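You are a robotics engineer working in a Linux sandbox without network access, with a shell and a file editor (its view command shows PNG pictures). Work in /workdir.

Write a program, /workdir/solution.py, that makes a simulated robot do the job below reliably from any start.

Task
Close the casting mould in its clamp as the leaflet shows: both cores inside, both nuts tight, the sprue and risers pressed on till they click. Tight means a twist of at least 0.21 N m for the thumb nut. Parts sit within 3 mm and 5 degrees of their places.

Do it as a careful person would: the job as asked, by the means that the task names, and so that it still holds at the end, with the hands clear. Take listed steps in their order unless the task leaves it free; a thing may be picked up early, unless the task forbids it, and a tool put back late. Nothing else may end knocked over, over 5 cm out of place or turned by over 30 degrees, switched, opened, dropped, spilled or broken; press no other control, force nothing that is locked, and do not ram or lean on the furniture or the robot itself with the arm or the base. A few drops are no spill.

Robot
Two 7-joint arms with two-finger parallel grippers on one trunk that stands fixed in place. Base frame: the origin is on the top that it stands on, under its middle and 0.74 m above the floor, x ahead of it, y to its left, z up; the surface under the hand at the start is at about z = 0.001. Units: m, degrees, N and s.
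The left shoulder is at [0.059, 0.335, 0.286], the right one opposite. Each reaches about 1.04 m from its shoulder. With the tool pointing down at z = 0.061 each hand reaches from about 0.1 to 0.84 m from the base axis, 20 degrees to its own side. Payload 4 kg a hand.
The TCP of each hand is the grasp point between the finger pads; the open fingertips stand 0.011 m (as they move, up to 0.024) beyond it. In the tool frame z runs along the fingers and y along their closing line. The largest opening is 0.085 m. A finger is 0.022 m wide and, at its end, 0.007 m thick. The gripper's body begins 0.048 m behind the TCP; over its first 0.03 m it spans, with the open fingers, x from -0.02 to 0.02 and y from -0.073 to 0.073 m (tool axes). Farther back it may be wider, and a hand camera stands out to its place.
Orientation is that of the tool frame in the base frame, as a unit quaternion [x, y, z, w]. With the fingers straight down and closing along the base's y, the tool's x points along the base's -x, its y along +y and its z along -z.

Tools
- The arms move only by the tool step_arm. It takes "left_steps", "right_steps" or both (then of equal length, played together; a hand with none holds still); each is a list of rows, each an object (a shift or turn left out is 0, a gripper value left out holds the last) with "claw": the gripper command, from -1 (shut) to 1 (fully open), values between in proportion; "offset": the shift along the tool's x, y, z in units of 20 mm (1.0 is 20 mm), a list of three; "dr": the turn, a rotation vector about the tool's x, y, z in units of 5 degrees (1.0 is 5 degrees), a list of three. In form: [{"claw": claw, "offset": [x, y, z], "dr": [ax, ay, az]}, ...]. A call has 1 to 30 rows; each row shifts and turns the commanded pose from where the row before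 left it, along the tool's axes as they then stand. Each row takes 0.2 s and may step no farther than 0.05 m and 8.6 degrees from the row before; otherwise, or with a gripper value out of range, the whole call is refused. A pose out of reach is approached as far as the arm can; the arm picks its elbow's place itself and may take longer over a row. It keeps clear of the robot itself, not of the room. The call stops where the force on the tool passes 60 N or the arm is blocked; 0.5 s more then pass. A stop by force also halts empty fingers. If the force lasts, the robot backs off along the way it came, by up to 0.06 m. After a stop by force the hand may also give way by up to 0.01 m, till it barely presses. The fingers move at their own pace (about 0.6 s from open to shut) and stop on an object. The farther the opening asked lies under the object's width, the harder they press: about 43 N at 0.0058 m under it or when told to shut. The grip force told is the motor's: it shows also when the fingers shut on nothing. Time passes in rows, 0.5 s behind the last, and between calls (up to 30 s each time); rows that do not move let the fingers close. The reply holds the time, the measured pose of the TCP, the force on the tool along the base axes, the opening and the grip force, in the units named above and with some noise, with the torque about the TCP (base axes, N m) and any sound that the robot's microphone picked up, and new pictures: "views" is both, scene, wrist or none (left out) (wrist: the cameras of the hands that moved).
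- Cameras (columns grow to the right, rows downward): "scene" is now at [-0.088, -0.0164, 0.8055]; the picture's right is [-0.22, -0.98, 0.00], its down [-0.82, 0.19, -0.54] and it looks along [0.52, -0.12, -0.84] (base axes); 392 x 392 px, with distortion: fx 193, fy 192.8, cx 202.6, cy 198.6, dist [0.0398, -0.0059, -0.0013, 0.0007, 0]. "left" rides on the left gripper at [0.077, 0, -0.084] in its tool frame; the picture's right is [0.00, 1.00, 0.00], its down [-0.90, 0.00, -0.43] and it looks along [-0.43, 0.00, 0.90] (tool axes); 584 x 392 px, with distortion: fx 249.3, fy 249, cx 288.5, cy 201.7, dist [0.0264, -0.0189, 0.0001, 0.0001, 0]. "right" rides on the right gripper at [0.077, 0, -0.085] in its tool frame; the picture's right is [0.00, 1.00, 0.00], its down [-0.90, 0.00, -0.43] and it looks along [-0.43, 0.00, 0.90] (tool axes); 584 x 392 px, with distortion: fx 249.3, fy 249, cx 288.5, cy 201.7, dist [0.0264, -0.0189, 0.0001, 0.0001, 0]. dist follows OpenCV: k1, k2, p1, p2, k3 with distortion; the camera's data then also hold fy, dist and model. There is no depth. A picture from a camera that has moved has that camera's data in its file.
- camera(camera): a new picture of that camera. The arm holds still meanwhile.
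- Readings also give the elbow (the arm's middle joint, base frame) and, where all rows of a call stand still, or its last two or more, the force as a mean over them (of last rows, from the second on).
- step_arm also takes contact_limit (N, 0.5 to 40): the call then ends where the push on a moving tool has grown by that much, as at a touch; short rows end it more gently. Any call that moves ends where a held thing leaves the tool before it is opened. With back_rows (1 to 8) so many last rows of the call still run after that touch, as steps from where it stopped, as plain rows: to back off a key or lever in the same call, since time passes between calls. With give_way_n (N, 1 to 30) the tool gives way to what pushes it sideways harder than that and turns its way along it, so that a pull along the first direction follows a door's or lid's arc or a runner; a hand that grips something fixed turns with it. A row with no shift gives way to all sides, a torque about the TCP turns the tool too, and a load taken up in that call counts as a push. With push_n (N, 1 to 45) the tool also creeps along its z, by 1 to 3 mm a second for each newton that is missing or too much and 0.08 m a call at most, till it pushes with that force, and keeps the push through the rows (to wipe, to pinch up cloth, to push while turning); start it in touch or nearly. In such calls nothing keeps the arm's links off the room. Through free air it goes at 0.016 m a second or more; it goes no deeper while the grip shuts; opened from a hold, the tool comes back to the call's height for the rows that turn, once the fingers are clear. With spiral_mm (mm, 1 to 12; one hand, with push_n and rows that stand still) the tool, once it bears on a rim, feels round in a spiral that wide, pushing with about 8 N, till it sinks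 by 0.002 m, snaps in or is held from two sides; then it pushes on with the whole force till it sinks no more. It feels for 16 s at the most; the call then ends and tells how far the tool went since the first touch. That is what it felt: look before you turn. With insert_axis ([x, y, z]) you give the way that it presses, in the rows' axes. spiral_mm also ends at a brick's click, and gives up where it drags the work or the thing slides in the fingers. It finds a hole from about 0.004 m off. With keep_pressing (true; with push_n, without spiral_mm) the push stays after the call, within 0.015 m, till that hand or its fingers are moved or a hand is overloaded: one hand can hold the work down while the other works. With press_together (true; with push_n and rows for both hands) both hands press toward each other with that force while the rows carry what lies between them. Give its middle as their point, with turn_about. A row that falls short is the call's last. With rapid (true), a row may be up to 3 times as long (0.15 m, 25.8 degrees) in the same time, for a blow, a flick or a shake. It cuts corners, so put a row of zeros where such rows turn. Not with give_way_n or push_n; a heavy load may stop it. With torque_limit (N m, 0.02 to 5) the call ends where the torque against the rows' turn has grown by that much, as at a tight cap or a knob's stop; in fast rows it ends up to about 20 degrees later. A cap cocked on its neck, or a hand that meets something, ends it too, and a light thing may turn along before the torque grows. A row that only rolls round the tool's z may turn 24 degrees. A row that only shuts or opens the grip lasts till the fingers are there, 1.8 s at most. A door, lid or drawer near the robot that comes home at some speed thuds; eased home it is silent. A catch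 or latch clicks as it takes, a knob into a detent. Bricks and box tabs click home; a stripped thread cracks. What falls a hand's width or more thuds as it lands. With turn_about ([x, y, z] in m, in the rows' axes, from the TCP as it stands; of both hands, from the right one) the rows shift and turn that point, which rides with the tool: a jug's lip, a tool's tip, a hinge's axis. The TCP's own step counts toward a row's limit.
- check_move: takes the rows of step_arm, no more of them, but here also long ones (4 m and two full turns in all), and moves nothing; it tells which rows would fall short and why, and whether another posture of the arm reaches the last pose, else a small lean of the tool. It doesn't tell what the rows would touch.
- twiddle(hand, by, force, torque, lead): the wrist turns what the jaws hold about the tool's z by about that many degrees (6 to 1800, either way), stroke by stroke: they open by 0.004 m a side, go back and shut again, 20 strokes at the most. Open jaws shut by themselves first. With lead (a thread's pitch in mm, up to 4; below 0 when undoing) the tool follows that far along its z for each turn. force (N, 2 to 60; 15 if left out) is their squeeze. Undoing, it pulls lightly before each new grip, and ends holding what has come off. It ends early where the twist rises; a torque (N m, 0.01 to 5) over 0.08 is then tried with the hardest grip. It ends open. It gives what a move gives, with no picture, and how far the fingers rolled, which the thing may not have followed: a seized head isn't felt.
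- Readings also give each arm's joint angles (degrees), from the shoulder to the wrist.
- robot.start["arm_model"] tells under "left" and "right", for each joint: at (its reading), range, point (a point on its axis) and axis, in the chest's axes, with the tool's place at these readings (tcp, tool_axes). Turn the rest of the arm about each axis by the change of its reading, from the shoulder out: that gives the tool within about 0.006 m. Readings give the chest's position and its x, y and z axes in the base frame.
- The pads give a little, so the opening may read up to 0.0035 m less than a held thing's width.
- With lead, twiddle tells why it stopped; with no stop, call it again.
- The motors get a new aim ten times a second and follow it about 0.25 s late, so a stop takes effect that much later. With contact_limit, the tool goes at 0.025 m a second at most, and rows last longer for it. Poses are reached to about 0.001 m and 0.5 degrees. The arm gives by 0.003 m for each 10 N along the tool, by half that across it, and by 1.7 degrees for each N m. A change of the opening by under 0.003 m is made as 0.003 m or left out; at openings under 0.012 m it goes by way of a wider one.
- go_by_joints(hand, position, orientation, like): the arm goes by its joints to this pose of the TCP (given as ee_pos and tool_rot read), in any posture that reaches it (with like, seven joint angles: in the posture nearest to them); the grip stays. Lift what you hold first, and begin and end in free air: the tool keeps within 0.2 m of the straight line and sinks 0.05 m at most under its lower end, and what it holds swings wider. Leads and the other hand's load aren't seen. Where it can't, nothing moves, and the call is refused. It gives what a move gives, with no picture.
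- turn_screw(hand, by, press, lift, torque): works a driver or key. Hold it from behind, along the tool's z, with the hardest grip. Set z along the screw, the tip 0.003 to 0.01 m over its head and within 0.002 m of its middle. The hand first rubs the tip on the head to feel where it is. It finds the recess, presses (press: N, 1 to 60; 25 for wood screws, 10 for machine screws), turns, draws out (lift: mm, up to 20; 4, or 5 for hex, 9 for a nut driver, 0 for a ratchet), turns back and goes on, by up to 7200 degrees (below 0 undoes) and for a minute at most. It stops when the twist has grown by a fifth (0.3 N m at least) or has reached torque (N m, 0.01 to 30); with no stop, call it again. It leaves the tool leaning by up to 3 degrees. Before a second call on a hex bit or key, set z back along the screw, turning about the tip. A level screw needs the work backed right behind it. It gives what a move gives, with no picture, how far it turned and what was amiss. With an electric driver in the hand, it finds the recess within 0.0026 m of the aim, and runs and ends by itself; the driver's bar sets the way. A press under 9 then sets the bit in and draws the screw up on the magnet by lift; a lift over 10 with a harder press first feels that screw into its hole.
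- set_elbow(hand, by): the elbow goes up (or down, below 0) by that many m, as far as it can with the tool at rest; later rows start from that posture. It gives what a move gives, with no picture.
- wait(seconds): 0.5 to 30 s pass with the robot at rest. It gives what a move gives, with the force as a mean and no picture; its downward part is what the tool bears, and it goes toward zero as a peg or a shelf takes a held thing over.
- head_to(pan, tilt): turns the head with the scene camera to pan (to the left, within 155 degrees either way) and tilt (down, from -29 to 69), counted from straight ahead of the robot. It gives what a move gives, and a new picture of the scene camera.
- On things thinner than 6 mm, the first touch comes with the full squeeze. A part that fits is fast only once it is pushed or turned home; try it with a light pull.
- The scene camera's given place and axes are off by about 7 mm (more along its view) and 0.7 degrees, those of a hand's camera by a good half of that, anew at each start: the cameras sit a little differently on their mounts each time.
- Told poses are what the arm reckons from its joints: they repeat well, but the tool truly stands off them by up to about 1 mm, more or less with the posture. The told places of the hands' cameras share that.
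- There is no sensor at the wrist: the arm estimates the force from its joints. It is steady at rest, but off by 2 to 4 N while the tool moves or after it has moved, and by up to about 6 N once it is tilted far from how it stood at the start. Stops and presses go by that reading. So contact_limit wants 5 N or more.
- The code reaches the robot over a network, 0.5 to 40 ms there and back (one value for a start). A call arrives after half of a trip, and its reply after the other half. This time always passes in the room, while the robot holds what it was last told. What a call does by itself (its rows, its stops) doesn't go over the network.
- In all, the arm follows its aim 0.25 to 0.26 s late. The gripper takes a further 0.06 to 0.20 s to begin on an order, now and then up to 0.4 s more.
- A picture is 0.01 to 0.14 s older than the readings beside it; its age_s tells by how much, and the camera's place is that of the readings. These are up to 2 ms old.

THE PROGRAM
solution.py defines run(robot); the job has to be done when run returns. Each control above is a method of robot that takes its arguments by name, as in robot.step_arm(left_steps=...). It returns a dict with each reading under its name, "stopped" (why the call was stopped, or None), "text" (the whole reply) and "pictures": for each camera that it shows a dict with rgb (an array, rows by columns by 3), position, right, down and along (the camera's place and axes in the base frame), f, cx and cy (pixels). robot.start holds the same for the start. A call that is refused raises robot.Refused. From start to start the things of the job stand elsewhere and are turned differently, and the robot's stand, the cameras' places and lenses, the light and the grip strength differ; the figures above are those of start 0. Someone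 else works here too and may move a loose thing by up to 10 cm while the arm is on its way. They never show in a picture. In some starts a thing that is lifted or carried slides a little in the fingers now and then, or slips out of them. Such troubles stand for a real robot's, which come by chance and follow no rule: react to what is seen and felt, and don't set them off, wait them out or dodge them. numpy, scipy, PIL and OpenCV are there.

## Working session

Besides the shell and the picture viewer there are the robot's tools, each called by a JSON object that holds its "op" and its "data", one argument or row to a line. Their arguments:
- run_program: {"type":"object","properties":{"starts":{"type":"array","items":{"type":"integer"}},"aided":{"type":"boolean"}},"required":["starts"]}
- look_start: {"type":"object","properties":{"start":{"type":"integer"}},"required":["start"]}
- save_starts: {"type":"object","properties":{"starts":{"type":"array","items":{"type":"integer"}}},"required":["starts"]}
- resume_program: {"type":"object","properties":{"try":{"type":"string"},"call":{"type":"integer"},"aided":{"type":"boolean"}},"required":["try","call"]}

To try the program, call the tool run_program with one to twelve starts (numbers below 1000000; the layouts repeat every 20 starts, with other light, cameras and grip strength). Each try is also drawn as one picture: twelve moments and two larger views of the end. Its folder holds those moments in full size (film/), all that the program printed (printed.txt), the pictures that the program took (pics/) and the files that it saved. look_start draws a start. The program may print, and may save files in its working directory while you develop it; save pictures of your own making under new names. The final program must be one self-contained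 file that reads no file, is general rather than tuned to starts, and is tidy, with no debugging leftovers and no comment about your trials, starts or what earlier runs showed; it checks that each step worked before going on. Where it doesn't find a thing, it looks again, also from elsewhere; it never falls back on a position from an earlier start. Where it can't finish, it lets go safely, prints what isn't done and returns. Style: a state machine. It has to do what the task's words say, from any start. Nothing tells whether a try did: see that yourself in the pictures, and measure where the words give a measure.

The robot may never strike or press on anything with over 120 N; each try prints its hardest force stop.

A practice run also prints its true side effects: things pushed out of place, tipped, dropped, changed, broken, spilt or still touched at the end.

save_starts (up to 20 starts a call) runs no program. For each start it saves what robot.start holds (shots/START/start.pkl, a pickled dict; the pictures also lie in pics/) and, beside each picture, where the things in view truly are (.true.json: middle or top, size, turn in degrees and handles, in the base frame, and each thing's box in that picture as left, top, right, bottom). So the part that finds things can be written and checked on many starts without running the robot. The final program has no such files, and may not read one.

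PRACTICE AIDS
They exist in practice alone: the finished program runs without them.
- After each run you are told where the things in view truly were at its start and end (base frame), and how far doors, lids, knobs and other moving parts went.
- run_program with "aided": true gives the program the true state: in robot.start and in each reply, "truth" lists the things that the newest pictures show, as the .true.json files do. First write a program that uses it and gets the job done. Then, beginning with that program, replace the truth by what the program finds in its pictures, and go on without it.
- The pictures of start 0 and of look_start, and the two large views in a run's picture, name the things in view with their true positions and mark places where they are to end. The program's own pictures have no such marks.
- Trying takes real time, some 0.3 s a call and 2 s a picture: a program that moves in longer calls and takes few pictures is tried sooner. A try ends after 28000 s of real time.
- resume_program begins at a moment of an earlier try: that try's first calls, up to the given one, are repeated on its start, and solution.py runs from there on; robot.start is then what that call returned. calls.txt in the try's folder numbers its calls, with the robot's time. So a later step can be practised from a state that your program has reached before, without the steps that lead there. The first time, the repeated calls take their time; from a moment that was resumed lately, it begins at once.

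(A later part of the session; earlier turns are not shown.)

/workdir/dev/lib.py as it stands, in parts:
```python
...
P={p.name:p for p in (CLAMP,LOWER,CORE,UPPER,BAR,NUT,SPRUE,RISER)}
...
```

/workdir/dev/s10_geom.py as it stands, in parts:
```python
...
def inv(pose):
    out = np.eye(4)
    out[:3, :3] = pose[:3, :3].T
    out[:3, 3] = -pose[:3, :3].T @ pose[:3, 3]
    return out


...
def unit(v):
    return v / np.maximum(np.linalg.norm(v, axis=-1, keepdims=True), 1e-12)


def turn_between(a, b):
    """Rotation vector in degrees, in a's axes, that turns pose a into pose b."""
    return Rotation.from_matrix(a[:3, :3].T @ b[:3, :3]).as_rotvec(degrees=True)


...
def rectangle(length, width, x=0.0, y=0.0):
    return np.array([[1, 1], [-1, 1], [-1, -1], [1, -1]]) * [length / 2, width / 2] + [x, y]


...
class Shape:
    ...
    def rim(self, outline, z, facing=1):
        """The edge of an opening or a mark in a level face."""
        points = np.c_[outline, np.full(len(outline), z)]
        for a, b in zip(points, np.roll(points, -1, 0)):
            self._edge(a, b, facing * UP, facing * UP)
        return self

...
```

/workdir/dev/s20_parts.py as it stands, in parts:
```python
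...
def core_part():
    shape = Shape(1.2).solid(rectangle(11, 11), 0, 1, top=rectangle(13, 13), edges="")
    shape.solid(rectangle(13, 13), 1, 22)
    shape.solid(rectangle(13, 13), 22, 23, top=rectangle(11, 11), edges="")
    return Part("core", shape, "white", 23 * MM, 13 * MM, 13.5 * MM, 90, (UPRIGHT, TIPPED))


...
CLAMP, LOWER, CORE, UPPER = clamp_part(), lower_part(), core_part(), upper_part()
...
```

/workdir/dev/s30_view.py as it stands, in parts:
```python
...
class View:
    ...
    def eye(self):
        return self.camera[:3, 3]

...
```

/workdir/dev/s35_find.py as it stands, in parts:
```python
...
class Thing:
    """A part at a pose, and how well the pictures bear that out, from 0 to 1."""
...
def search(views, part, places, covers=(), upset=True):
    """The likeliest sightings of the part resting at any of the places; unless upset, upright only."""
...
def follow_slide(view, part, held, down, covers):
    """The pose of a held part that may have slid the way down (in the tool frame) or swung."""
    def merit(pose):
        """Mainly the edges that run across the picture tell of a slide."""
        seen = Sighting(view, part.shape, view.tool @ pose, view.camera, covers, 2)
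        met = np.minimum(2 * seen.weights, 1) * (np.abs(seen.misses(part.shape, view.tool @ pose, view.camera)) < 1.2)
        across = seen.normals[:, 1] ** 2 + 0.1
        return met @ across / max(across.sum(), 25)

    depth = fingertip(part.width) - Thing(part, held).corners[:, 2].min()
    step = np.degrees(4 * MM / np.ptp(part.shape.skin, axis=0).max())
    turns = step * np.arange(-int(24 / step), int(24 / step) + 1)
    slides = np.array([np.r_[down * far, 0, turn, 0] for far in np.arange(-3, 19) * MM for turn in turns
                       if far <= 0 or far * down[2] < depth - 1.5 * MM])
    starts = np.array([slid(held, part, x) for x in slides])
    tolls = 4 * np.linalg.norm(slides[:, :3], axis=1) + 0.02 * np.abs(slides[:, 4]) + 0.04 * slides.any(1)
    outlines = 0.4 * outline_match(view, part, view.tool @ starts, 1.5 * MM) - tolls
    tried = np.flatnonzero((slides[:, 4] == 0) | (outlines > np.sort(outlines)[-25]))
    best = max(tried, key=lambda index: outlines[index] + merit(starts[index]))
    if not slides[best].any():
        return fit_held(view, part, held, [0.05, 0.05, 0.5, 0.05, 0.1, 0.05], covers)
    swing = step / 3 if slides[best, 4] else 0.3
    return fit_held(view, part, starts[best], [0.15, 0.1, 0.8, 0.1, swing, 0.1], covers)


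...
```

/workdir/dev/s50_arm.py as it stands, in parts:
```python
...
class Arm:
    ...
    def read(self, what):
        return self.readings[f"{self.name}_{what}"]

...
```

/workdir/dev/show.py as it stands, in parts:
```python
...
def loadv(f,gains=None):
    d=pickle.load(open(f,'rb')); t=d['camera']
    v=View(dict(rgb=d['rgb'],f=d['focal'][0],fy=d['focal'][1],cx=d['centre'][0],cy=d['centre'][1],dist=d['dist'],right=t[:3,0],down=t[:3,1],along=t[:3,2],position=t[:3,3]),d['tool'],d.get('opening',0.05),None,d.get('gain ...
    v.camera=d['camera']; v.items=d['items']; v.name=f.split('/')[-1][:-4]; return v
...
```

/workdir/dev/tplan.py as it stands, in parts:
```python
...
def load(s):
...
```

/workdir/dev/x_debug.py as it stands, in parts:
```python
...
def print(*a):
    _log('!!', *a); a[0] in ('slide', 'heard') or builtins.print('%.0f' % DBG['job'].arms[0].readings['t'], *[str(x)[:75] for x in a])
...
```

```bash
cd /workdir && cat > /tmp/ins.py <<'E'
import re,glob,sys,numpy as np
part=sys.argv[1]; seat={'core':24,'lower':12,'upper':31.5}.get(part)
for f in sorted(sum((glob.glob('/workdir/runs/%s*/log.txt'%r) for r in sys.argv[2:]),[])):
    L=open(f).read().split('\n'); out=[]
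    for i,l in enumerate(L):
        m=re.match(r'\s*([\d.]+) insert (\w) '+part,l)
        if not m: continue
        sl=[x for x in L[i-5:i] if ' slide [' in x][-1]; h=[float(x) for x in re.search(r'slide \[([^\]]*)\]',sl).group(1).split()]
        c=re.search(r'\[([-\d. ]+)\] y([-\d.]+)',L[i+1]); z=float(c.group(1).split()[2])
        base=[x for x in L[i-3:i] if 'fit1' in x][-1]; mv=re.search(r'([\d.]+)/[\d.]+ .*moved \[([^\]]*)\]',base)
        out.append('%s y%s over %.1f hx %.1f base %s %s'%(m.group(2),c.group(2),z-h[2]-seat,h[0],mv.group(1),np.round([float(x) for x in mv.group(2).split()[:2]],1)))
    print(f.split('/')[-2],' | '.join(out))
E
python3 /tmp/ins.py core 027 042 044; grep -n "60 N\|passed\|force stop" runs/044_start87/log.txt | cut -c1-300
```

```text
027_start41 r y-90.0 over -0.5 hx 0.1 base 0.91 [-0.1  0.2] | r y-89.8 over -0.6 hx 0.8 base 0.91 [0. 0.]
027_start46 r y-90.2 over 3.3 hx 0.3 base 0.91 [-0.6  0.4] | r y-90.1 over 0.1 hx -0.3 base 0.99 [-0.6  0.7]
027_start47 r y-90.0 over -0.3 hx -0.6 base 0.86 [-0.1 -0.1] | r y-89.9 over -0.4 hx 3.0 base 0.98 [ 0.2 -0. ]
027_start48 r y-90.1 over -1.0 hx -0.2 base 0.89 [-0.2 -0.1] | r y-89.9 over -0.8 hx 0.0 base 0.96 [-0.2 -0.1]
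027_start49 r y-90.2 over -0.3 hx -0.2 base 0.90 [ 0.2 -0.3] | l y89.8 over 2.8 hx -0.1 base 0.00 [ 0.  -0.6]
027_start50 r y-89.6 over -0.6 hx -0.3 base 0.87 [0.5 0.1] | r y-89.8 over 2.0 hx 0.9 base 0.99 [0.8 0.3]
027_start51 r y-90.2 over -0.1 hx 1.0 base 0.91 [ 0.1 -0. ] | r y-89.9 over -1.2 hx -0.6 base 0.94 [-0.2  0.1]
027_start52 l y89.7 over -0.4 hx -0.2 base 0.00 [-0.1  0.1] | l y90.6 over -0.7 hx 0.5 base 0.00 [ 0.  -0.4]
027_start53 r y-90.1 over 0.0 hx -0.1 base 0.91 [ 0.4 -0.3] | r y-89.7 over 0.1 hx 0.1 base 1.00 [ 0.6 -0.4]
027_start54 r y-90.3 over -0.5 hx -0.5 base 0.86 [-0.   0.2] | r y-90.3 over 0.2 hx -0.1 base 1.00 [0.1 0.1]
027_start55 r y-90.4 over -0.1 hx -0.2 base 0.89 [ 0.3 -0.6] | r y-90.6 over -0.0 hx 0.1 base 0.98 [ 0.4 -0.3]
027_start56 l y90.6 over -0.6 hx 0.1 base 0.00 [0.2 0.1] | l y90.4 over -1.0 hx -0.7 base 0.00 [ 0.1 -0.2]
042_start73 r y-90.3 over -0.4 hx -0.5 base 0.90 [-0.2 -0. ] | r y-90.0 over -1.0 hx -0.7 base 0.96 [-0.   0.2]
044_start76 r y-90.3 over -0.1 hx 0.4 base 0.89 [-0.3 -0.2] | r y-90.3 over -0.6 hx 0.5 base 0.98 [-0.3 -0.5]
044_start77 r y-90.2 over -0.1 hx 0.0 base 0.85 [-0.2  0.3] | l y90.3 over 3.5 hx -6.0 base 0.00 [-0.1 -0.2] | l y90.0 over -0.4 hx -0.4 base 0.00 [ 0.1 -0.2]
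044_start78 r y-90.1 over -0.4 hx 0.4 base 0.87 [0.2 0.7] | r y-90.0 over -0.3 hx 4.0 base 0.91 [0.2 0.4]
044_start79 r y-90.2 over 2.1 hx 0.5 base 0.88 [-0.3 -0.1] | l y89.8 over -1.0 hx -0.4 base 0.00 [ 0.4 -0.1]
044_start80 r y-89.6 over 0.3 hx 1.1 base 0.92 [-0. -0.] | r y-89.4 over 4.2 hx -0.1 base 0.99 [-0.3  0. ]
044_start81 r y-90.2 over -0.1 hx -0.1 base 0.88 [0.3 0.3] | r y-90.5 over -0.8 hx 0.1 base 0.90 [0.4 0.2]
044_start82 r y-90.0 over -0.1 hx -0.4 base 0.90 [-0.2 -0.3] | r y-90.2 over -0.6 hx -0.5 base 1.00 [0.2 0. ]
044_start83 r y-89.8 over -1.5 hx -0.9 base 0.88 [0.1 0. ] | r y-89.5 over -0.4 hx 0.7 base 0.98 [ 0.  -0.2]
044_start84 r y-89.8 over 3.5 hx -0.0 base 0.88 [-0.4  0.1] | r y-90.0 over -0.0 hx -0.3 base 0.96 [-0.2  0.1]
044_start85 r y-89.5 over 4.0 hx -0.1 base 0.86 [ 0.  -0.2] | r y-89.8 over -0.3 hx 0.1 base 0.99 [-0.  -0.1]
044_start86 l y89.8 over 3.7 hx -0.3 base 0.00 [ 0.  -0.3] | l y89.8 over 3.5 hx 0.3 base 0.00 [ 0.1 -0.7]
044_start87 r y-89.7 over -0.3 hx 0.5 base 0.89 [0.2 0.2] | r y-90.2 over 4.3 hx -0.3 base 0.99 [ 0.5 -0.2]
298: 758.9       {'push_n': 40} [337.3 -104.4 134.5] y134.4 l179.5 F [0.0, 1.7, 2.1] T [-0.06, -0.07, -0.2] op 0.014 0.0 snap heard: snap | stops so far: 1, the hardest at 62 N | stopped in row 3 (left hand): the force on the tool passed its limit at 62 N (the readings are from after the stop)
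```

```bash
cd /workdir && python3 dev/show.py runs/044_start86/v04[12]* runs/044_start77/v03[0123]* runs/044_start80/v02[67]* -c 4 -s 380 -p 25
```

```text
(no output)
```

View /workdir/a.png

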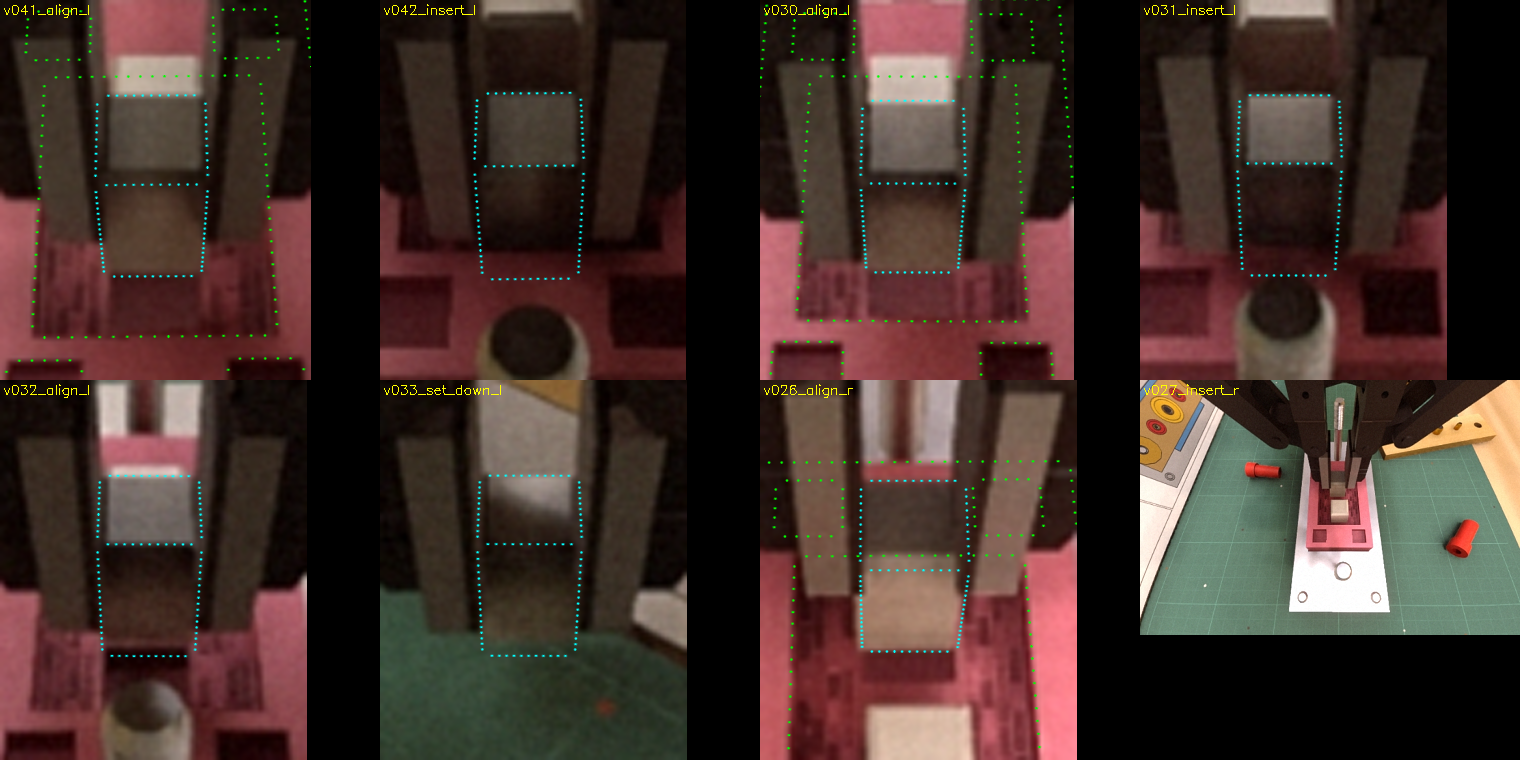

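```bash
cd /workdir && cat > /tmp/sw.py <<'E'
import re,glob,sys,numpy as np
n=0
for f in sorted(glob.glob('/workdir/runs/0[2-9]*/log.txt')):
    st=''
    for l in open(f):
        m=re.match(r'\s*[\d.]+ (\w+) [lr] (.*)',l)
        if m: st=m.group(1)+' '+m.group(2)
        m=re.search(r'   slide \[([^\]]*)\] change \[([^\]]*)\] \[([^\]]*)\] (v\d+) ?(.*)',l)
        if m:
            n+=st.startswith('insert'); r=[float(x) for x in m.group(3).split()]; c=np.array([float(x) for x in m.group(2).split()])
            if abs(r[1])>3 or st.startswith('insert') and abs(c).max()>1: print(f.split('/')[-2],st,m.group(4),c,r[1],m.group(5))
print(n)
E
python3 /tmp/sw.py
```

```text
024_start12 insert core v026 [-0.64 -0.08 17.49] -0.04 TRUE-est [ -1.43 -17.61   6.18] tilt 51
024_start12 insert upper mould half v077 [-0.1   0.01  1.2 ] -0.26 TRUE-est [-0.24 -0.53 -1.34] tilt 4
024_start12 insert upper mould half v078 [-0.06 -0.04 -1.19] -0.51 TRUE-est [-0.3  -1.22 -2.54] tilt 4
024_start13 align lower mould half v021 [-0.89 -0.02  1.87] -3.82 TRUE-est [ 1.38  3.98 -0.37] tilt 3
024_start19 insert core v027 [ 2.25  0.   -0.75] 6.51 TRUE-est [-0.79  1.27  0.34] tilt 1
024_start19 insert core v028 [ 1.15  0.   -0.37] 3.52 TRUE-est [-0.55  1.93  0.47] tilt 1
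024_start19 set_down sprue v063 [-1.1  -0.01  0.96] -3.04 TRUE-est [-0.09 -0.01  1.1 ] tilt 0
024_start19 set_down sprue v067 [ 1.36  0.   -3.33] -5.53 TRUE-est [ 0.18  0.73 -3.92] tilt 1
024_start28 insert thumb nut v070 [-0.87 -0.02  0.81] -3.62 TRUE-est [ 0.93 -1.9   2.42] tilt 0
025_start21 set_down thumb nut v123 [ 0.89  0.   -0.23] 5.46 TRUE-est [-0.22 -0.33  0.91] tilt 0
026_start45 align core v026 [-1.07  0.    0.47] -3.06 TRUE-est [0.34 0.19 1.12] tilt 0
026_start45 set_down thumb nut v084 [ 0.27  0.   -1.68] -3.23 TRUE-est [ 1.37 -0.85  0.82] tilt 141
026_start45 insert thumb nut v101 [-1.65  0.   -0.72] -6.91 TRUE-est [ 0.27  0.43 -0.44] tilt 7
026_start45 insert thumb nut v110 [-1.42  0.    0.  ] -6.29 TRUE-est [0.98 0.3  0.65] tilt 5
026_start45 insert thumb nut v119 [-0.81  0.   -0.04] -3.48 TRUE-est [ 0.84  0.6  -0.02] tilt 3
026_start45 insert thumb nut v123 [-1.4  -0.   -0.91] -6.34 TRUE-est [-0.06 -0.51 -0.68] tilt 6
026_start45 insert thumb nut v132 [-1.08  0.01 -0.09] -4.52 TRUE-est [ 0.15 -0.39 -0.45] tilt 4
026_start45 insert thumb nut v134 [-0.79  0.01 -0.16] -3.32 TRUE-est [ 0.28 -0.22  0.06] tilt 3
026_start45 insert thumb nut v135 [-0.78  0.   -0.91] -3.57 TRUE-est [ 0.69  0.24 -0.65] tilt 6
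026_start45 insert thumb nut v145 [-0.87  0.01 -0.22] -3.73 TRUE-est [ 0.13 -0.02 -0.  ] tilt 3
027_start41 set_down core v029 [1.18 0.01 0.45] 6.45 TRUE-est [-0.41  0.12  0.31] tilt 2
027_start48 set_down riser v087 [-1.11 -0.    0.26] -3.05 TRUE-est [-0.78  0.64  0.87] tilt 1
027_start49 insert core v027 [ 2.32  0.   -1.15] 6.65 TRUE-est [0.03 0.58 0.44] tilt 0
027_start50 align core v026 [ 1.32  0.   -1.75] 3.98 TRUE-est [-0.14 -0.68 -1.49] tilt 0
027_start50 insert core v027 [0.06 0.   2.5 ] -0.01 TRUE-est [ 0.16 -0.58  1.17] tilt 3
027_start52 set_down riser v087 [-3.62 -0.01 -1.64] -9.47 TRUE-est [-1.85  1.68 -0.18] tilt 4
027_start54 set_down riser v086 [-1.35  0.   -2.64] -3.39 TRUE-est [-2.07  0.93 -0.84] tilt 2
028_start60 insert core v029 [-4.29 -0.   -0.27] -10.94 TRUE-est [ 0.44  1.32 -4.6 ] tilt 0
028_start60 insert core v030 [ 0.02 -0.    1.37] -0.0 TRUE-est [-0.04  1.36 -3.22] tilt 0
029_start57 set_down lower mould half v017 [0.26 0.   5.12] 3.78 TRUE-est [-0.22 -0.76  1.  ] tilt 84
030_start58 set_down lower mould half v005 [ 2.57 -0.03 -1.02] 6.73 TRUE-est [-1.59 -1.47  0.53] tilt 53
032_start57 set_down lower mould half v013 [ 0.32 -0.01  3.92] 5.91 TRUE-est [3.74 0.11 3.36] tilt 1
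033_start58 set_down lower mould half v005 [-1.58  0.02  0.79] -3.53 TRUE-est [ 0.15 -0.75 -0.2 ] tilt 4
037_start60 set_down clamp bar v009 [-0.29  0.09  0.09] 3.43 TRUE-est [-1.15  0.06  0.98] tilt 151
044_start77 insert core v031 [ 4.27 -0.   -1.87] 10.51 
044_start79 insert core v021 [ 0.02 -0.    2.52] -0.01 
044_start81 insert lower mould half v015 [-0.01  0.    3.79] 0.03 
044_start86 insert core v042 [ 3.3   0.   -1.37] 10.05 
180
```

```bash
cd /workdir && cat > /tmp/t6.py <<'E'
exec(open('/workdir/dev/tcase.py').read())
import re
cases=[]
for f in sorted(glob.glob('/workdir/runs/02[4-9]*/log.txt')+glob.glob('/workdir/runs/04*/log.txt')):
    d=f[:-8]; prev=None
    for g in sorted(glob.glob(d+'/v*.pkl')):
        st=g.split('/')[-1][5:-6]
        if st not in ('grasp','align','insert','set_down') or int(g.split('/')[-1][1:4])>60: continue
        D=pickle.load(open(g,'rb'))
        if not D['items'] or D['items'][0][0]!='core' or 'gains' not in D: prev=None; continue
        h=inv(D['tool'])@D['items'][0][1]
        if st=='grasp': prev=h; down=-unit(D['tool'][2,:3]); continue
        if prev is None: continue
        T=[t for t in D['truth'] or [] if t['name']=='window core']
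        t=min(T,key=lambda t:np.linalg.norm(t['centre']-Thing(CORE,D['items'][0][1]).middle)) if T else None
        cases.append((g,prev,down,t))
pickle.dump(cases,open('/tmp/corecases.pkl','wb')); print(len(cases))
E
python3 /tmp/t6.py
cat > /tmp/t7.py <<'E'
exec(open('/workdir/dev/tcase.py').read())
cases=pickle.load(open('/tmp/corecases.pkl','rb'))
c2=core_part(); c2.shape.rim(rectangle(11,11),23)
for name,part in (('old',CORE),('rim',c2)):
    E=[];bad=[]
    for g,prev,down,t in cases:
        v=show.loadv(g); D=pickle.load(open(g,'rb')); built=[(P[n].shape,p) for n,p in D['built']]
        h=follow_slide(v,part,prev,-unit(v.tool[2,:3]-down),built); r=turn_between(np.eye(4),h@inv(prev))[1]; c=(h-prev)[:3,3]*1e3
        e=v.tool[:3,:3].T@(t['centre']-Thing(CORE,v.tool@h).middle)*1e3 if t else np.full(3,np.nan)
        if np.linalg.norm(e)<6: E.append(e)
        if abs(r)>2 or abs(c[2])>1.5: bad.append('%s %s r%.1f c%s e%s t%s'%(g.split('/')[-2],g.split('/')[-1][:9],r,c.round(1),e.round(1),t and t.get('tilt')))
    E=np.array(E); print(name,len(E),E.mean(0),E.std(0)); print('\n'.join(bad))
E
sed -i 's/outlines > np.sort(outlines)\[-25\]/outlines >= np.sort(outlines)[-24:][0]/' dev/s35_find.py; python3 /tmp/t7.py
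```

```text
111
old 71 [ 0.08 -0.11 -0.4 ] [1.15 0.54 1.1 ]
025_start15 v034_set_ r0.0 c[-0.6 -0.   2.6] e[ 0.6  0.2 -1.8] t177
025_start21 v038_set_ r0.0 c[ 0.  -0.   3.3] e[-0.9 -0.5 -0.5] t1
027_start49 v027_inse r10.2 c[ 3.4 -0.  -0.3] e[-0.9 -0.  -0.4] t0
028_start60 v029_inse r-10.8 c[-4.3 -0.  -0.4] e[1.3 0.4 4.6] t0
028_start60 v030_inse r-0.0 c[ 0.  -0.   2.4] e[-0.7 -0.1  2. ] t0
028_start60 v039_set_ r-0.0 c[0.  0.  2.7] e[-0.7  0.  -3.1] t90
028_start60 v056_alig r-0.0 c[0.  0.  2.6] e[-1.1  0.7 -0.4] t0
028_start60 v057_inse r11.8 c[4.  0.  1.2] e[-2.4  0.3  1.5] t0
044_start77 v031_inse r11.2 c[ 4.5 -0.  -1.6] e[nan nan nan] tNone
044_start79 v020_alig r0.0 c[-0.   0.  -2.5] e[nan nan nan] tNone
044_start80 v026_alig r-0.1 c[-0.   0.   3.8] e[nan nan nan] tNone
044_start84 v027_alig r-0.0 c[-0.   0.   2.2] e[nan nan nan] tNone
044_start86 v033_alig r-0.1 c[-0.1 -0.   1.6] e[nan nan nan] tNone
044_start86 v034_inse r-0.0 c[-0.  -0.   1.6] e[nan nan nan] tNone
044_start86 v042_inse r10.1 c[ 3.3 -0.  -1.4] e[nan nan nan] tNone
rim 70 [ 0.11 -0.11 -0.39] [1.1  0.55 0.92]
025_start15 v034_set_ r0.0 c[-0.6 -0.   2.6] e[ 0.6  0.3 -1.8] t177
025_start21 v038_set_ r0.0 c[0.  0.  3.2] e[-0.9 -0.5 -0.4] t1
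028_start60 v029_inse r-0.0 c[-0.  -0.   2.8] e[-0.8  0.4  1.6] t0
028_start60 v030_inse r0.0 c[ 0.  0. -2.] e[-0.7 -0.1  6.4] t0
028_start60 v031_set_ r-8.9 c[-3.3  0.  -3.3] e[  3.1   0.8 -16. ] t11
028_start60 v039_set_ r-0.0 c[0.  0.  2.7] e[-0.7  0.  -3.1] t90
028_start60 v056_alig r-0.0 c[ 0.  -0.   2.6] e[-1.1  0.7 -0.3] t0
028_start60 v057_inse r0.0 c[ 0.  -0.   2.4] e[-0.9  0.3  0.6] t0
044_start80 v026_alig r-0.0 c[0.  0.  3.4] e[nan nan nan] tNone
044_start84 v027_alig r-0.1 c[-0.   0.   2.1] e[nan nan nan] tNone
```

```bash
cd /workdir; ls; ls dev; wc -l dev/s*.py dev/x_debug.py; cat dev/build.sh
```

```text
a.png
b.png
bak
dev
dev_old
m1.png
m2.png
pics
runs
shots
solution.py
start0
tab.py
addloose.py
ba.py
ba_left.pkl
ba_right.pkl
build.sh
cases.pkl
col.py
ed.py
lg.sh
lib.py
lib0.py
lib1.py
meas.py
meas2.py
mont.py
pics.py
s10_geom.py
s20_parts.py
s30_view.py
s35_find.py
s40_terrain.py
s50_arm.py
s60_plan.py
s70_job.py
show.py
st012.pkl
tany.py
tcase.py
tfind.py
theld.py
them.py
tmap.py
tpic.py
tplan.py
treg.py
tslide.py
x_base.py
x_data.py
x_debug.py
x_nut.py
x_phys.py
x_tip.py
x_torque.py
   162 dev/s10_geom.py
   134 dev/s20_parts.py
   122 dev/s30_view.py
   415 dev/s35_find.py
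    47 dev/s40_terrain.py
   170 dev/s50_arm.py
   319 dev/s60_plan.py
   588 dev/s70_job.py
    28 dev/show.py
   139 dev/x_debug.py
  2124 total
#!/bin/bash
# usage: build.sh final | dev [state.pkl]
cd /workdir/dev
cat s[0-9]*.py > ../solution.py
if [ "$1" != final ]; then cat x_debug.py >> ../solution.py; [ -n "$2" ] && echo "RESUME = '$2'" >> ../solution.py; fi
cd ..; python3 -c "import solution" && wc -l solution.py
```

```bash
cd /workdir; cat dev/s70_job.py | head -420
```

```text
# ---------------------------------------------------------------- the job

@dataclass
class Step:
    """A step of the leaflet. Lengths are in mm."""
    part: Part
    base: int          # the earlier step whose part carries it; 0 is the clamp
    seat: tuple        # its foot in that part's frame
    entry: float       # how far over the seat it first meets something
    proud: float = 0   # how far over the seat it stops until it is screwed or pressed home
    clicks: bool = False

    def seat_on(self, base):
        return base.pose @ frame(np.array(self.seat) * MM)

    @property
    def rise(self):
        """How far over the seat it is when this step is done, in m."""
        return 0 if self.clicks else self.proud * MM


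STEPS = [
    None,
    Step(LOWER, 0, (0, 0, 10), 6),
    Step(CORE, 1, (12, 0, 12), 6),
    Step(CORE, 1, (-12, 0, 12), 6),
    Step(UPPER, 1, (0, 0, 19.5), 12),
    Step(BAR, 0, (0, 0, 58), 23.3),
    Step(NUT, 0, (58, 0, 68), 13.3, 8),
    Step(NUT, 0, (-58, 0, 68), 13.3, 8),
    Step(SPRUE, 5, (0, 0, 10), 8, 1, True),
    Step(RISER, 5, (27, 0, 10), 7, 1, True),
    Step(RISER, 5, (-27, 0, 10), 7, 1, True),
]
PITCH = 1.25 * MM
TIGHT = (0.35, 0.5)  # N m at which a stroke stops, the more the firmer the grip; 0.21 is asked
MAX_TROUBLES = 12    # at one step
MAX_PLANS = 20       # at one step


class Job:
    """The state machine. Each state is a method that returns the next state.

    prepare -> find_clamp -> calibrate -> next_step
    next_step -> survey, or run_down -> tighten -> next_step, or finish
    survey -> examine (-> inspect, if in doubt) -> choose -> approach -> grasp -> carry
    carry -> set_down -> examine      (a part that first has to be moved or stood up)
    carry -> align -> insert -> release -> check or press -> accept -> next_step
    Any trouble leads to recover -> inspect, and too much of it at one step to give_up -> retire.
    """

    def __init__(self, robot):
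        self.robot = robot
        readings = dict(robot.start)
        self.arms = [Arm(robot, readings, name) for name in ("left", "right")]
        self.bench = None
        self.target = None      # the loose thing being worked on
        self.move = None        # what is to be done with it
        self.views = []         # close views of it
        self.held = None        # its pose in the tool frame while it is held
        self.unclear = None     # the place of a mishap or a doubtful sighting, until it has been inspected
        self.doubted = []       # places where what the survey saw could not be found or taken
        self.calibrated = self.nuts_tight = False
        self.troubles = self.plans = 0

    def run(self):
        state = self.prepare
        while state:
            try:
                state = state()
            except (Trouble, self.robot.Refused) as trouble:
                self.troubles += 1
                print(f"{state.__name__}: {trouble}")
                if state in (self.give_up, self.retire):
                    state = self.retire if state == self.give_up else None
                else:
                    state = self.recover if self.troubles < MAX_TROUBLES else self.give_up
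        self.report()

    # ------------------------------------------------------------ helpers

    @property
    def step(self):
        return STEPS[len(self.bench.built)]

    @property
    def seat(self):
        return self.step.seat_on(self.bench.built[self.step.base])

    def step_done(self):
        self.bench.update()
        self.troubles, self.plans, self.doubted = 0, 0, []
        self.target = self.unclear = None
        return self.next_step

    def doubts(self, thing):
        return sum(np.linalg.norm(thing.middle - place) < 0.02 for place in self.doubted)

    def moves(self, thing):
        return self.bench.plan(thing, self.seat if thing.part is self.step.part else None, self.arm)

    def travel(self, goal):
        load = None if self.held is None else apply(self.held, self.target.part.shape.skin)
        self.arm.move(self.bench.route(self.arm, self.arm.pose, goal, self.arm.read("opening"), load))

    def use(self, arm):
        """Work with this arm from now on; the other one waits out of its way."""
        if arm is not self.arm:
            self.travel(self.arm.rest)
            self.arm = arm

    def look_from(self, poses_for, first):
        """Take a picture from the first pose that an arm can reach; None if there is none."""
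        self.bench.update()
        for arm in sorted(self.arms, key=lambda arm: arm is not first):
            for pose in [pose for pose in poses_for(arm) if arm.strain(pose) < np.inf][:4]:
                self.use(arm)
                way = self.bench.route(arm, arm.pose, pose, arm.read("opening"))
                if arm.can_move(way):
                    arm.move(way, tolerance=0.05)
                    arm.grip(WIDE)
                    return arm.look()
        return None

    def gripping(self):
        """Whether the jaws are pressing on something as wide as the part."""
        missing = self.move.width - self.arm.read("opening")
        return -3.5 * MM < missing < 4.5 * MM and self.arm.read("finger_force") > 5

    def check_grip(self):
        if not self.gripping():
            raise Trouble(f"the {self.target.part.name} is not between the fingers")

    def squeezed(self):
        """The held part as it looks between the jaws."""
        part = self.target.part
        if part.soft and abs(self.move.width - part.width) < 2 * MM:
            return replace(part, shape=part.shape.narrowed(self.arm.read("opening") / part.width))
        return part

    def watch_held(self):
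        """Look whether the part has slid in the fingers."""
        self.check_grip()
        view = self.arm.look()
        down = -unit(view.tool[2, :3] + (self.target.pose @ self.move.grasp)[2, :3])
        self.held = follow_slide(view, self.squeezed(), self.held, down, bodies(self.bench.built))
        return view

    def height_over_seat(self):
        return (self.arm.pose @ self.held)[2, 3] - self.seat[2, 3]

    def let_go(self):
        self.arm.grip(self.move.width + 9 * MM)
        self.held = None

    def put_back(self):
        """Carry the held part back to where it was taken, to take it afresh."""
        self.move = replace(self.move, goal=self.target.pose, into_seat=False)
        return self.carry

    # ------------------------------------------------------------ states: getting one's bearings

    def prepare(self):
        for arm in self.arms:
            arm.grip(WIDE)
            arm.go_home()
        return self.find_clamp

    def find_clamp(self):
        """Look for the clamp and the mat round it; after each failure from another place."""
        x, y = [(0.33, 0), (0.33, 0), (0.3, 0.15), (0.3, -0.15), (0.4, 0.1), (0.4, -0.1)][self.troubles % 6]
        arm = self.arm = self.arms[self.troubles % 2]
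        arm.move([tool_pose([x, y, 0.33], 180)])
        view = arm.look(mat=(x, y))
        found = search([view], CLAMP, grid(x - 0.18, x + 0.18, y - 0.3, y + 0.3, 4 * MM))
        found = distinct(found + [refine([view], thing, (3, 5, 1, 3), reaches=(6, 4, 2, 1.5)) for thing in found])
        if not found or found[0].score < 0.4 - 0.02 * self.troubles:
            raise Trouble("the clamp is not to be seen")
        clamp = frame([*found[0].pose[:2, 3], TABLE], heading(found[0].pose))
        arm.move([tool_pose(clamp[:3, 3] + [-0.02, 0, 0.32], 180)])
        edges = find_mat(arm.look(mat=clamp[:2, 3]), Bench.square(clamp))
        if edges is None:
            raise Trouble("the mat is not to be seen")
        self.bench = Bench(self.arms, clamp, edges)
        return self.calibrate

    def calibrate(self):
        """Measure each hand's camera on the bare clamp, and the clamp with it."""
        clamp, first = self.bench.built[0].pose, self.arm
        for arm in sorted(self.arms, key=lambda arm: arm is not first):
            self.use(arm)
            views = []
            for twist, height in ((50, 0.15), (135, 0.12), (225, 0.15), (310, 0.12))[::-arm.side]:
                self.travel(arm.above(clamp[:3, 3] + UP * height, twist) @ frame([-0.02, 0, 0]))
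                views.append(arm.look(mat=None if views or arm is first else clamp[:2, 3]))
            mount, seen, support = fit_mount(views, clamp)
            if support < 0.6:
                raise Trouble(f"the {arm.name} camera's pictures of the clamp do not agree")
            clamp = seen if arm is first else clamp
            arm.mount, arm.offset = mount, arm.offset + clamp[:3, 3] - seen[:3, 3]
        self.bench, self.calibrated = Bench(self.arms, clamp, self.bench.edges), True
        return self.step_done()

    def next_step(self):
        built = self.bench.built
        if not self.nuts_tight and sum(thing.part is NUT for thing in built) == 2:
            return self.run_down
        if len(built) == len(STEPS):
            return self.finish
        return self.survey if self.unclear is None else self.inspect

    def survey(self):
        """Find the loose parts, looking from further places until the next one shows."""
        bench, wanted, found, self.target = self.bench, self.step.part, [], None
        needed = [step.part for step in STEPS[len(bench.built):]]
        vantages = [(-0.02, 0, 0.32, 180), (-0.04, 0.16, 0.22, 180), (-0.04, -0.16, 0.22, 180),
                    (0.03, 0.16, 0.22, 90), (0.03, -0.16, 0.22, 270), (-0.1, 0, 0.22, 180),
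                    (0, 0.3, 0.25, 180), (0, -0.3, 0.25, 180)]
        for number, (x, y, z, yaw) in enumerate(vantages):
            poses = [tool_pose(apply(bench.centre, [x, y, z]), yaw + turn) for turn in (0, 30, -30)]
            view = self.look_from(lambda arm: poses,
                                  min(self.arms, key=lambda arm: arm.strain(poses[0]) + 40 * (arm is not self.arm)))
            if view is None:
                continue
            for part, places in product(dict.fromkeys(needed), bench.zones(0.16 if number > 2 else 0.05)):
                for thing in search([view], part, places, bodies(bench.built), part.period < 180 or self.troubles):
                    thing.score -= bench.unlikely(thing) + 0.12 * self.doubts(thing)
                    found.append(thing)
            found = distinct(found)
            bench.loose = [thing for thing in found if thing.score > 0.25]
            choices = [thing for thing in bench.loose if self.hemmed_in(thing)]
            choices += [thing for thing in found if thing.part is wanted and thing.score > 0.5 - 0.08 * number]
            if choices:
                self.target = choices[0]
                return self.examine
        raise Trouble(f"no {wanted.name} is to be seen")

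    def hemmed_in(self, thing):
        """Whether a later part lies so near the clamp that it should be moved before the mould is in the way."""
        built = self.bench.built[:1]
        near = np.abs(apply(inv(built[0].pose), thing.middle)[:2]) < [0.13, 0.09]
        if thing.part is self.step.part or thing.score < 0.5 or self.doubts(thing) or not near.all():
            return False
        *earlier, last = STEPS[1:max(n for n in range(1, len(STEPS)) if STEPS[n].part is thing.part) + 1]
        for step in earlier:
            built.append(Thing(step.part, step.seat_on(built[step.base])))
        later = copy(self.bench)
        later.built, later.loose = built, [thing]
        then = next((move.cost for move in later.plan(thing, last.seat_on(built[last.base]), self.arm)), np.inf)
        return then > 280 and any(move.cost < then - 40 for move in self.moves(thing))

    def examine(self):
        """Make sure of the thing from close by, from the side on which it is likely to be taken."""
        bench, seen = self.bench, self.target
        move = next(self.moves(seen), None)
        arm = move.arm if move else min(self.arms, key=lambda arm: arm.strain(arm.above(seen.middle)))
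        twist = (arm.polar(seen.pose @ move.grasp)[2] if move else 180) + 100 * self.doubts(seen)
        view = self.look_from(lambda arm: bench.vantages(arm, seen, twist), arm)
        found = bench.confirm(view, seen) if view else []
        if not found:
            self.doubted.append(seen.middle)
            self.unclear = seen.middle
            return self.inspect
        self.target, self.views = min(found, key=lambda thing: np.linalg.norm(thing.middle - seen.middle)), [view]
        bench.loose = [self.target] + [thing for thing in bench.loose if thing is not seen and self.borne_out(thing)]
        return self.choose

    def inspect(self):
        """Look all round an unclear place: the part may be in its seat, on the mould or propped up."""
        bench, step, place = self.bench, self.step, self.unclear
        part = self.target.part if self.target else step.part
        bench.loose = [thing for thing in bench.loose if thing is not self.target and thing.score > 0.5]
        self.unclear, self.views, covers = None, [], bodies(bench.built + bench.loose)
        for twist in (70, 180, 290):
            view = self.look_from(lambda arm: [arm.above([*place[:2], 0.15], twist + turn) @ frame([-0.03, 0, 0])
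                                               for turn in (0, 30, -30)], self.arm)
            self.views += [view] if view else []
        if len(self.views) < 2:
            return self.survey
        seated = Thing(step.part, shifted(self.seat, UP * step.rise))
        found = bench.locate(self.views, part, place)
        if part is step.part:
            found += [seen_at(self.views, seated, covers), *seen_cocked(self.views, seated, covers)]
        found = [thing for thing in found if thing.score > 0.3 and thing.support > 0.65 - 0.03 * self.troubles]
        if not found:
            return self.survey
        self.target = max(found, key=lambda thing: thing.score + 0.05 * sits(thing, seated) + 0.1 * thing.aloft)
        if part is step.part and not step.clicks and sits(self.target, seated):
            return self.accept
        bench.loose = [self.target] + [thing for thing in bench.loose if thing.share_within([self.target]) < 0.08]
        return self.choose

    def borne_out(self, thing):
        """Whether a sighting still stands after the close look at the target."""
        view, covers = self.views[0], bodies(self.bench.built + [self.target])
        if len(distinct([thing, self.target])) < 2:
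            return False
        if thing.score > 0.5 or view.shows(thing.corners, covers).mean() < 0.5:
            return True
        return refine([view], thing, (3, 0.7, 0.3, 8), covers, (8, 4, 2, 1.5)).score > 0.15

    def choose(self):
        """Pick the best move that its arm can carry out."""
        self.plans += 1
        for move in self.moves(self.target) if self.plans < MAX_PLANS else ():
            self.use(move.arm)
            if self.bench.feasible(self.target, move):
                self.move = move
                return self.approach
        self.doubted.append(self.target.middle)
        raise Trouble(f"no way to take the {self.target.part.name}")

    # ------------------------------------------------------------ states: taking and carrying

    def approach(self):
        """Bring the open fingers over the thing and look whether it is still there."""
        bench, move, thing = self.bench, self.move, self.target
        bench.update()
        self.arm.grip(move.opening)
        tool = thing.pose @ move.grasp
        rise = thing.corners[:, 2].max() + 0.01 - apply(tool, fingers(move.opening).skin)[:, 2].min()
        self.travel(shifted(tool, UP * rise))
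        self.views.append(self.arm.look())
        best = max((seen_again(self.views, way, bodies(bench.built + bench.loose, thing))
                    for way in thing.ways_up[:1 if thing.lying else 2]),
                   key=lambda seen: seen.score + 0.05 * (seen.upright == thing.upright))
        if best.support < SURE:
            raise Trouble(f"the {thing.part.name} is no longer where it was")
        if abs(thing.altitude) < 3 * MM < abs(best.altitude):
            raise Trouble(f"the {thing.part.name} does not lie as it seemed to")
        before, thing.pose = thing.corners, best.pose
        if np.linalg.norm(thing.corners - before, axis=1).max() > 3 * MM:
            return self.choose
        self.arm.settle(shifted(thing.pose @ move.grasp, UP * rise), tolerance=0.7 * MM, tries=2)
        return self.grasp

    def grasp(self):
        """Close the fingers on the thing and see how it sits in them while its height is still known."""
        arm, thing, grasp = self.arm, self.target, self.move.grasp
        depth = (thing.pose @ grasp)[2, 3]
        arm.lift(depth - arm.pose[2, 3], 5 * MM, contact_limit=9)
        if arm.pose[2, 3] > depth + 2 * MM:
            raise Trouble(f"the fingers met something on the way down to the {thing.part.name}")
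        arm.grip(0)
        self.check_grip()
        self.bench.loose.remove(thing)
        self.bench.update()
        off = apply(inv(arm.pose), thing.middle) - apply(inv(thing.pose @ grasp), thing.middle)
        self.held = fit_held(arm.look(), self.squeezed(), shifted(inv(grasp), off * [1, 0, 1]),
                             [1, 0.7, 0.15, 0.15, 0.15, 0.3], bodies(self.bench.built + self.bench.loose))
        return self.carry

    def carry(self):
        self.arm.lift(0.015)
        self.check_grip()
        clearance = 0.012 + (self.step.entry * MM if self.move.into_seat else 0.004)
        self.travel(shifted(self.move.goal @ inv(self.held), UP * clearance))
        return self.align if self.move.into_seat else self.set_down

    def set_down(self):
        """Put the thing on the table at the goal of its move."""
        self.watch_held()
        arm, thing = self.arm, Thing(self.target.part, self.move.goal, placed=True)
        tool = thing.pose @ inv(self.held)
        arm.settle(shifted(tool, UP * 0.012), tolerance=1.5 * MM, tries=2)
        spare = apply(tool, fingers(self.move.width).skin)[:, 2].min() - TABLE - 0.5 * MM
        arm.lift(tool[2, 3] - min(spare, MM) - arm.pose[2, 3], 3 * MM, contact_limit=7)
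        self.let_go()
        self.target = thing
        self.bench.loose.append(thing)
        return self.examine if thing.part is self.step.part and self.unclear is None else self.next_step

    # ------------------------------------------------------------ states: fitting a part

    def align(self):
        """Line the part up over its seat, going by a picture that shows them both."""
        built, step = self.bench.built, self.step
        view = self.watch_held()
        if np.linalg.norm(turn_between(self.held, inv(self.move.grasp))) > 5:
            return self.put_back()
        covers = bodies(built, built[step.base]) + [(step.part.shape, view.tool @ self.held)]
        base = refine([view], built[step.base], (0.4, 0.1, 0.02, 0.4), covers)
        goal = step.seat_on(base) @ inv(self.seat) @ self.move.goal
        self.arm.settle(shifted(goal @ inv(self.held), UP * (step.entry + 3) * MM), self.held[:3, 3])
        return self.insert

    def insert(self):
        """Lower the part into its seat; if it stops short, push it, and then feel for the way in."""
        def too_high():
            return self.height_over_seat() > proud + 1.5 * MM

        arm, proud = self.arm, self.step.proud * MM
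        arm.clicked = False
        arm.lift(proud - 4 * MM - self.height_over_seat(), 2 * MM, contact_limit=6)
        for feel in ({}, {"spiral_mm": 3}):
            if too_high():
                arm.play([{}] * 3, push_n=10, **feel)
                self.watch_held()
        aside = np.linalg.norm((arm.pose @ self.held - self.seat)[:2, 3])
        if too_high() or aside > 3.5 * MM or not self.gripping():
            raise Trouble(f"the {self.step.part.name} did not go into its seat")
        return self.release

    def release(self):
        arm, step = self.arm, self.step
        self.let_go()
        self.target = Thing(step.part, shifted(self.move.goal, UP * step.rise))
        top = self.seat[2, 3] + step.part.height + step.proud * MM
        arm.lift(top + 0.012 - arm.pose[2, 3] + fingertip(step.part.width), 0.01)
        if step.clicks:
            return self.accept if arm.clicked else self.press
        return self.check

    def press(self):
        """Press on the part's top with the fingertips, ever harder and then rocking it, until it clicks."""
        arm, part = self.arm, self.step.part
        opening = 14 * MM if part is SPRUE else 0
```

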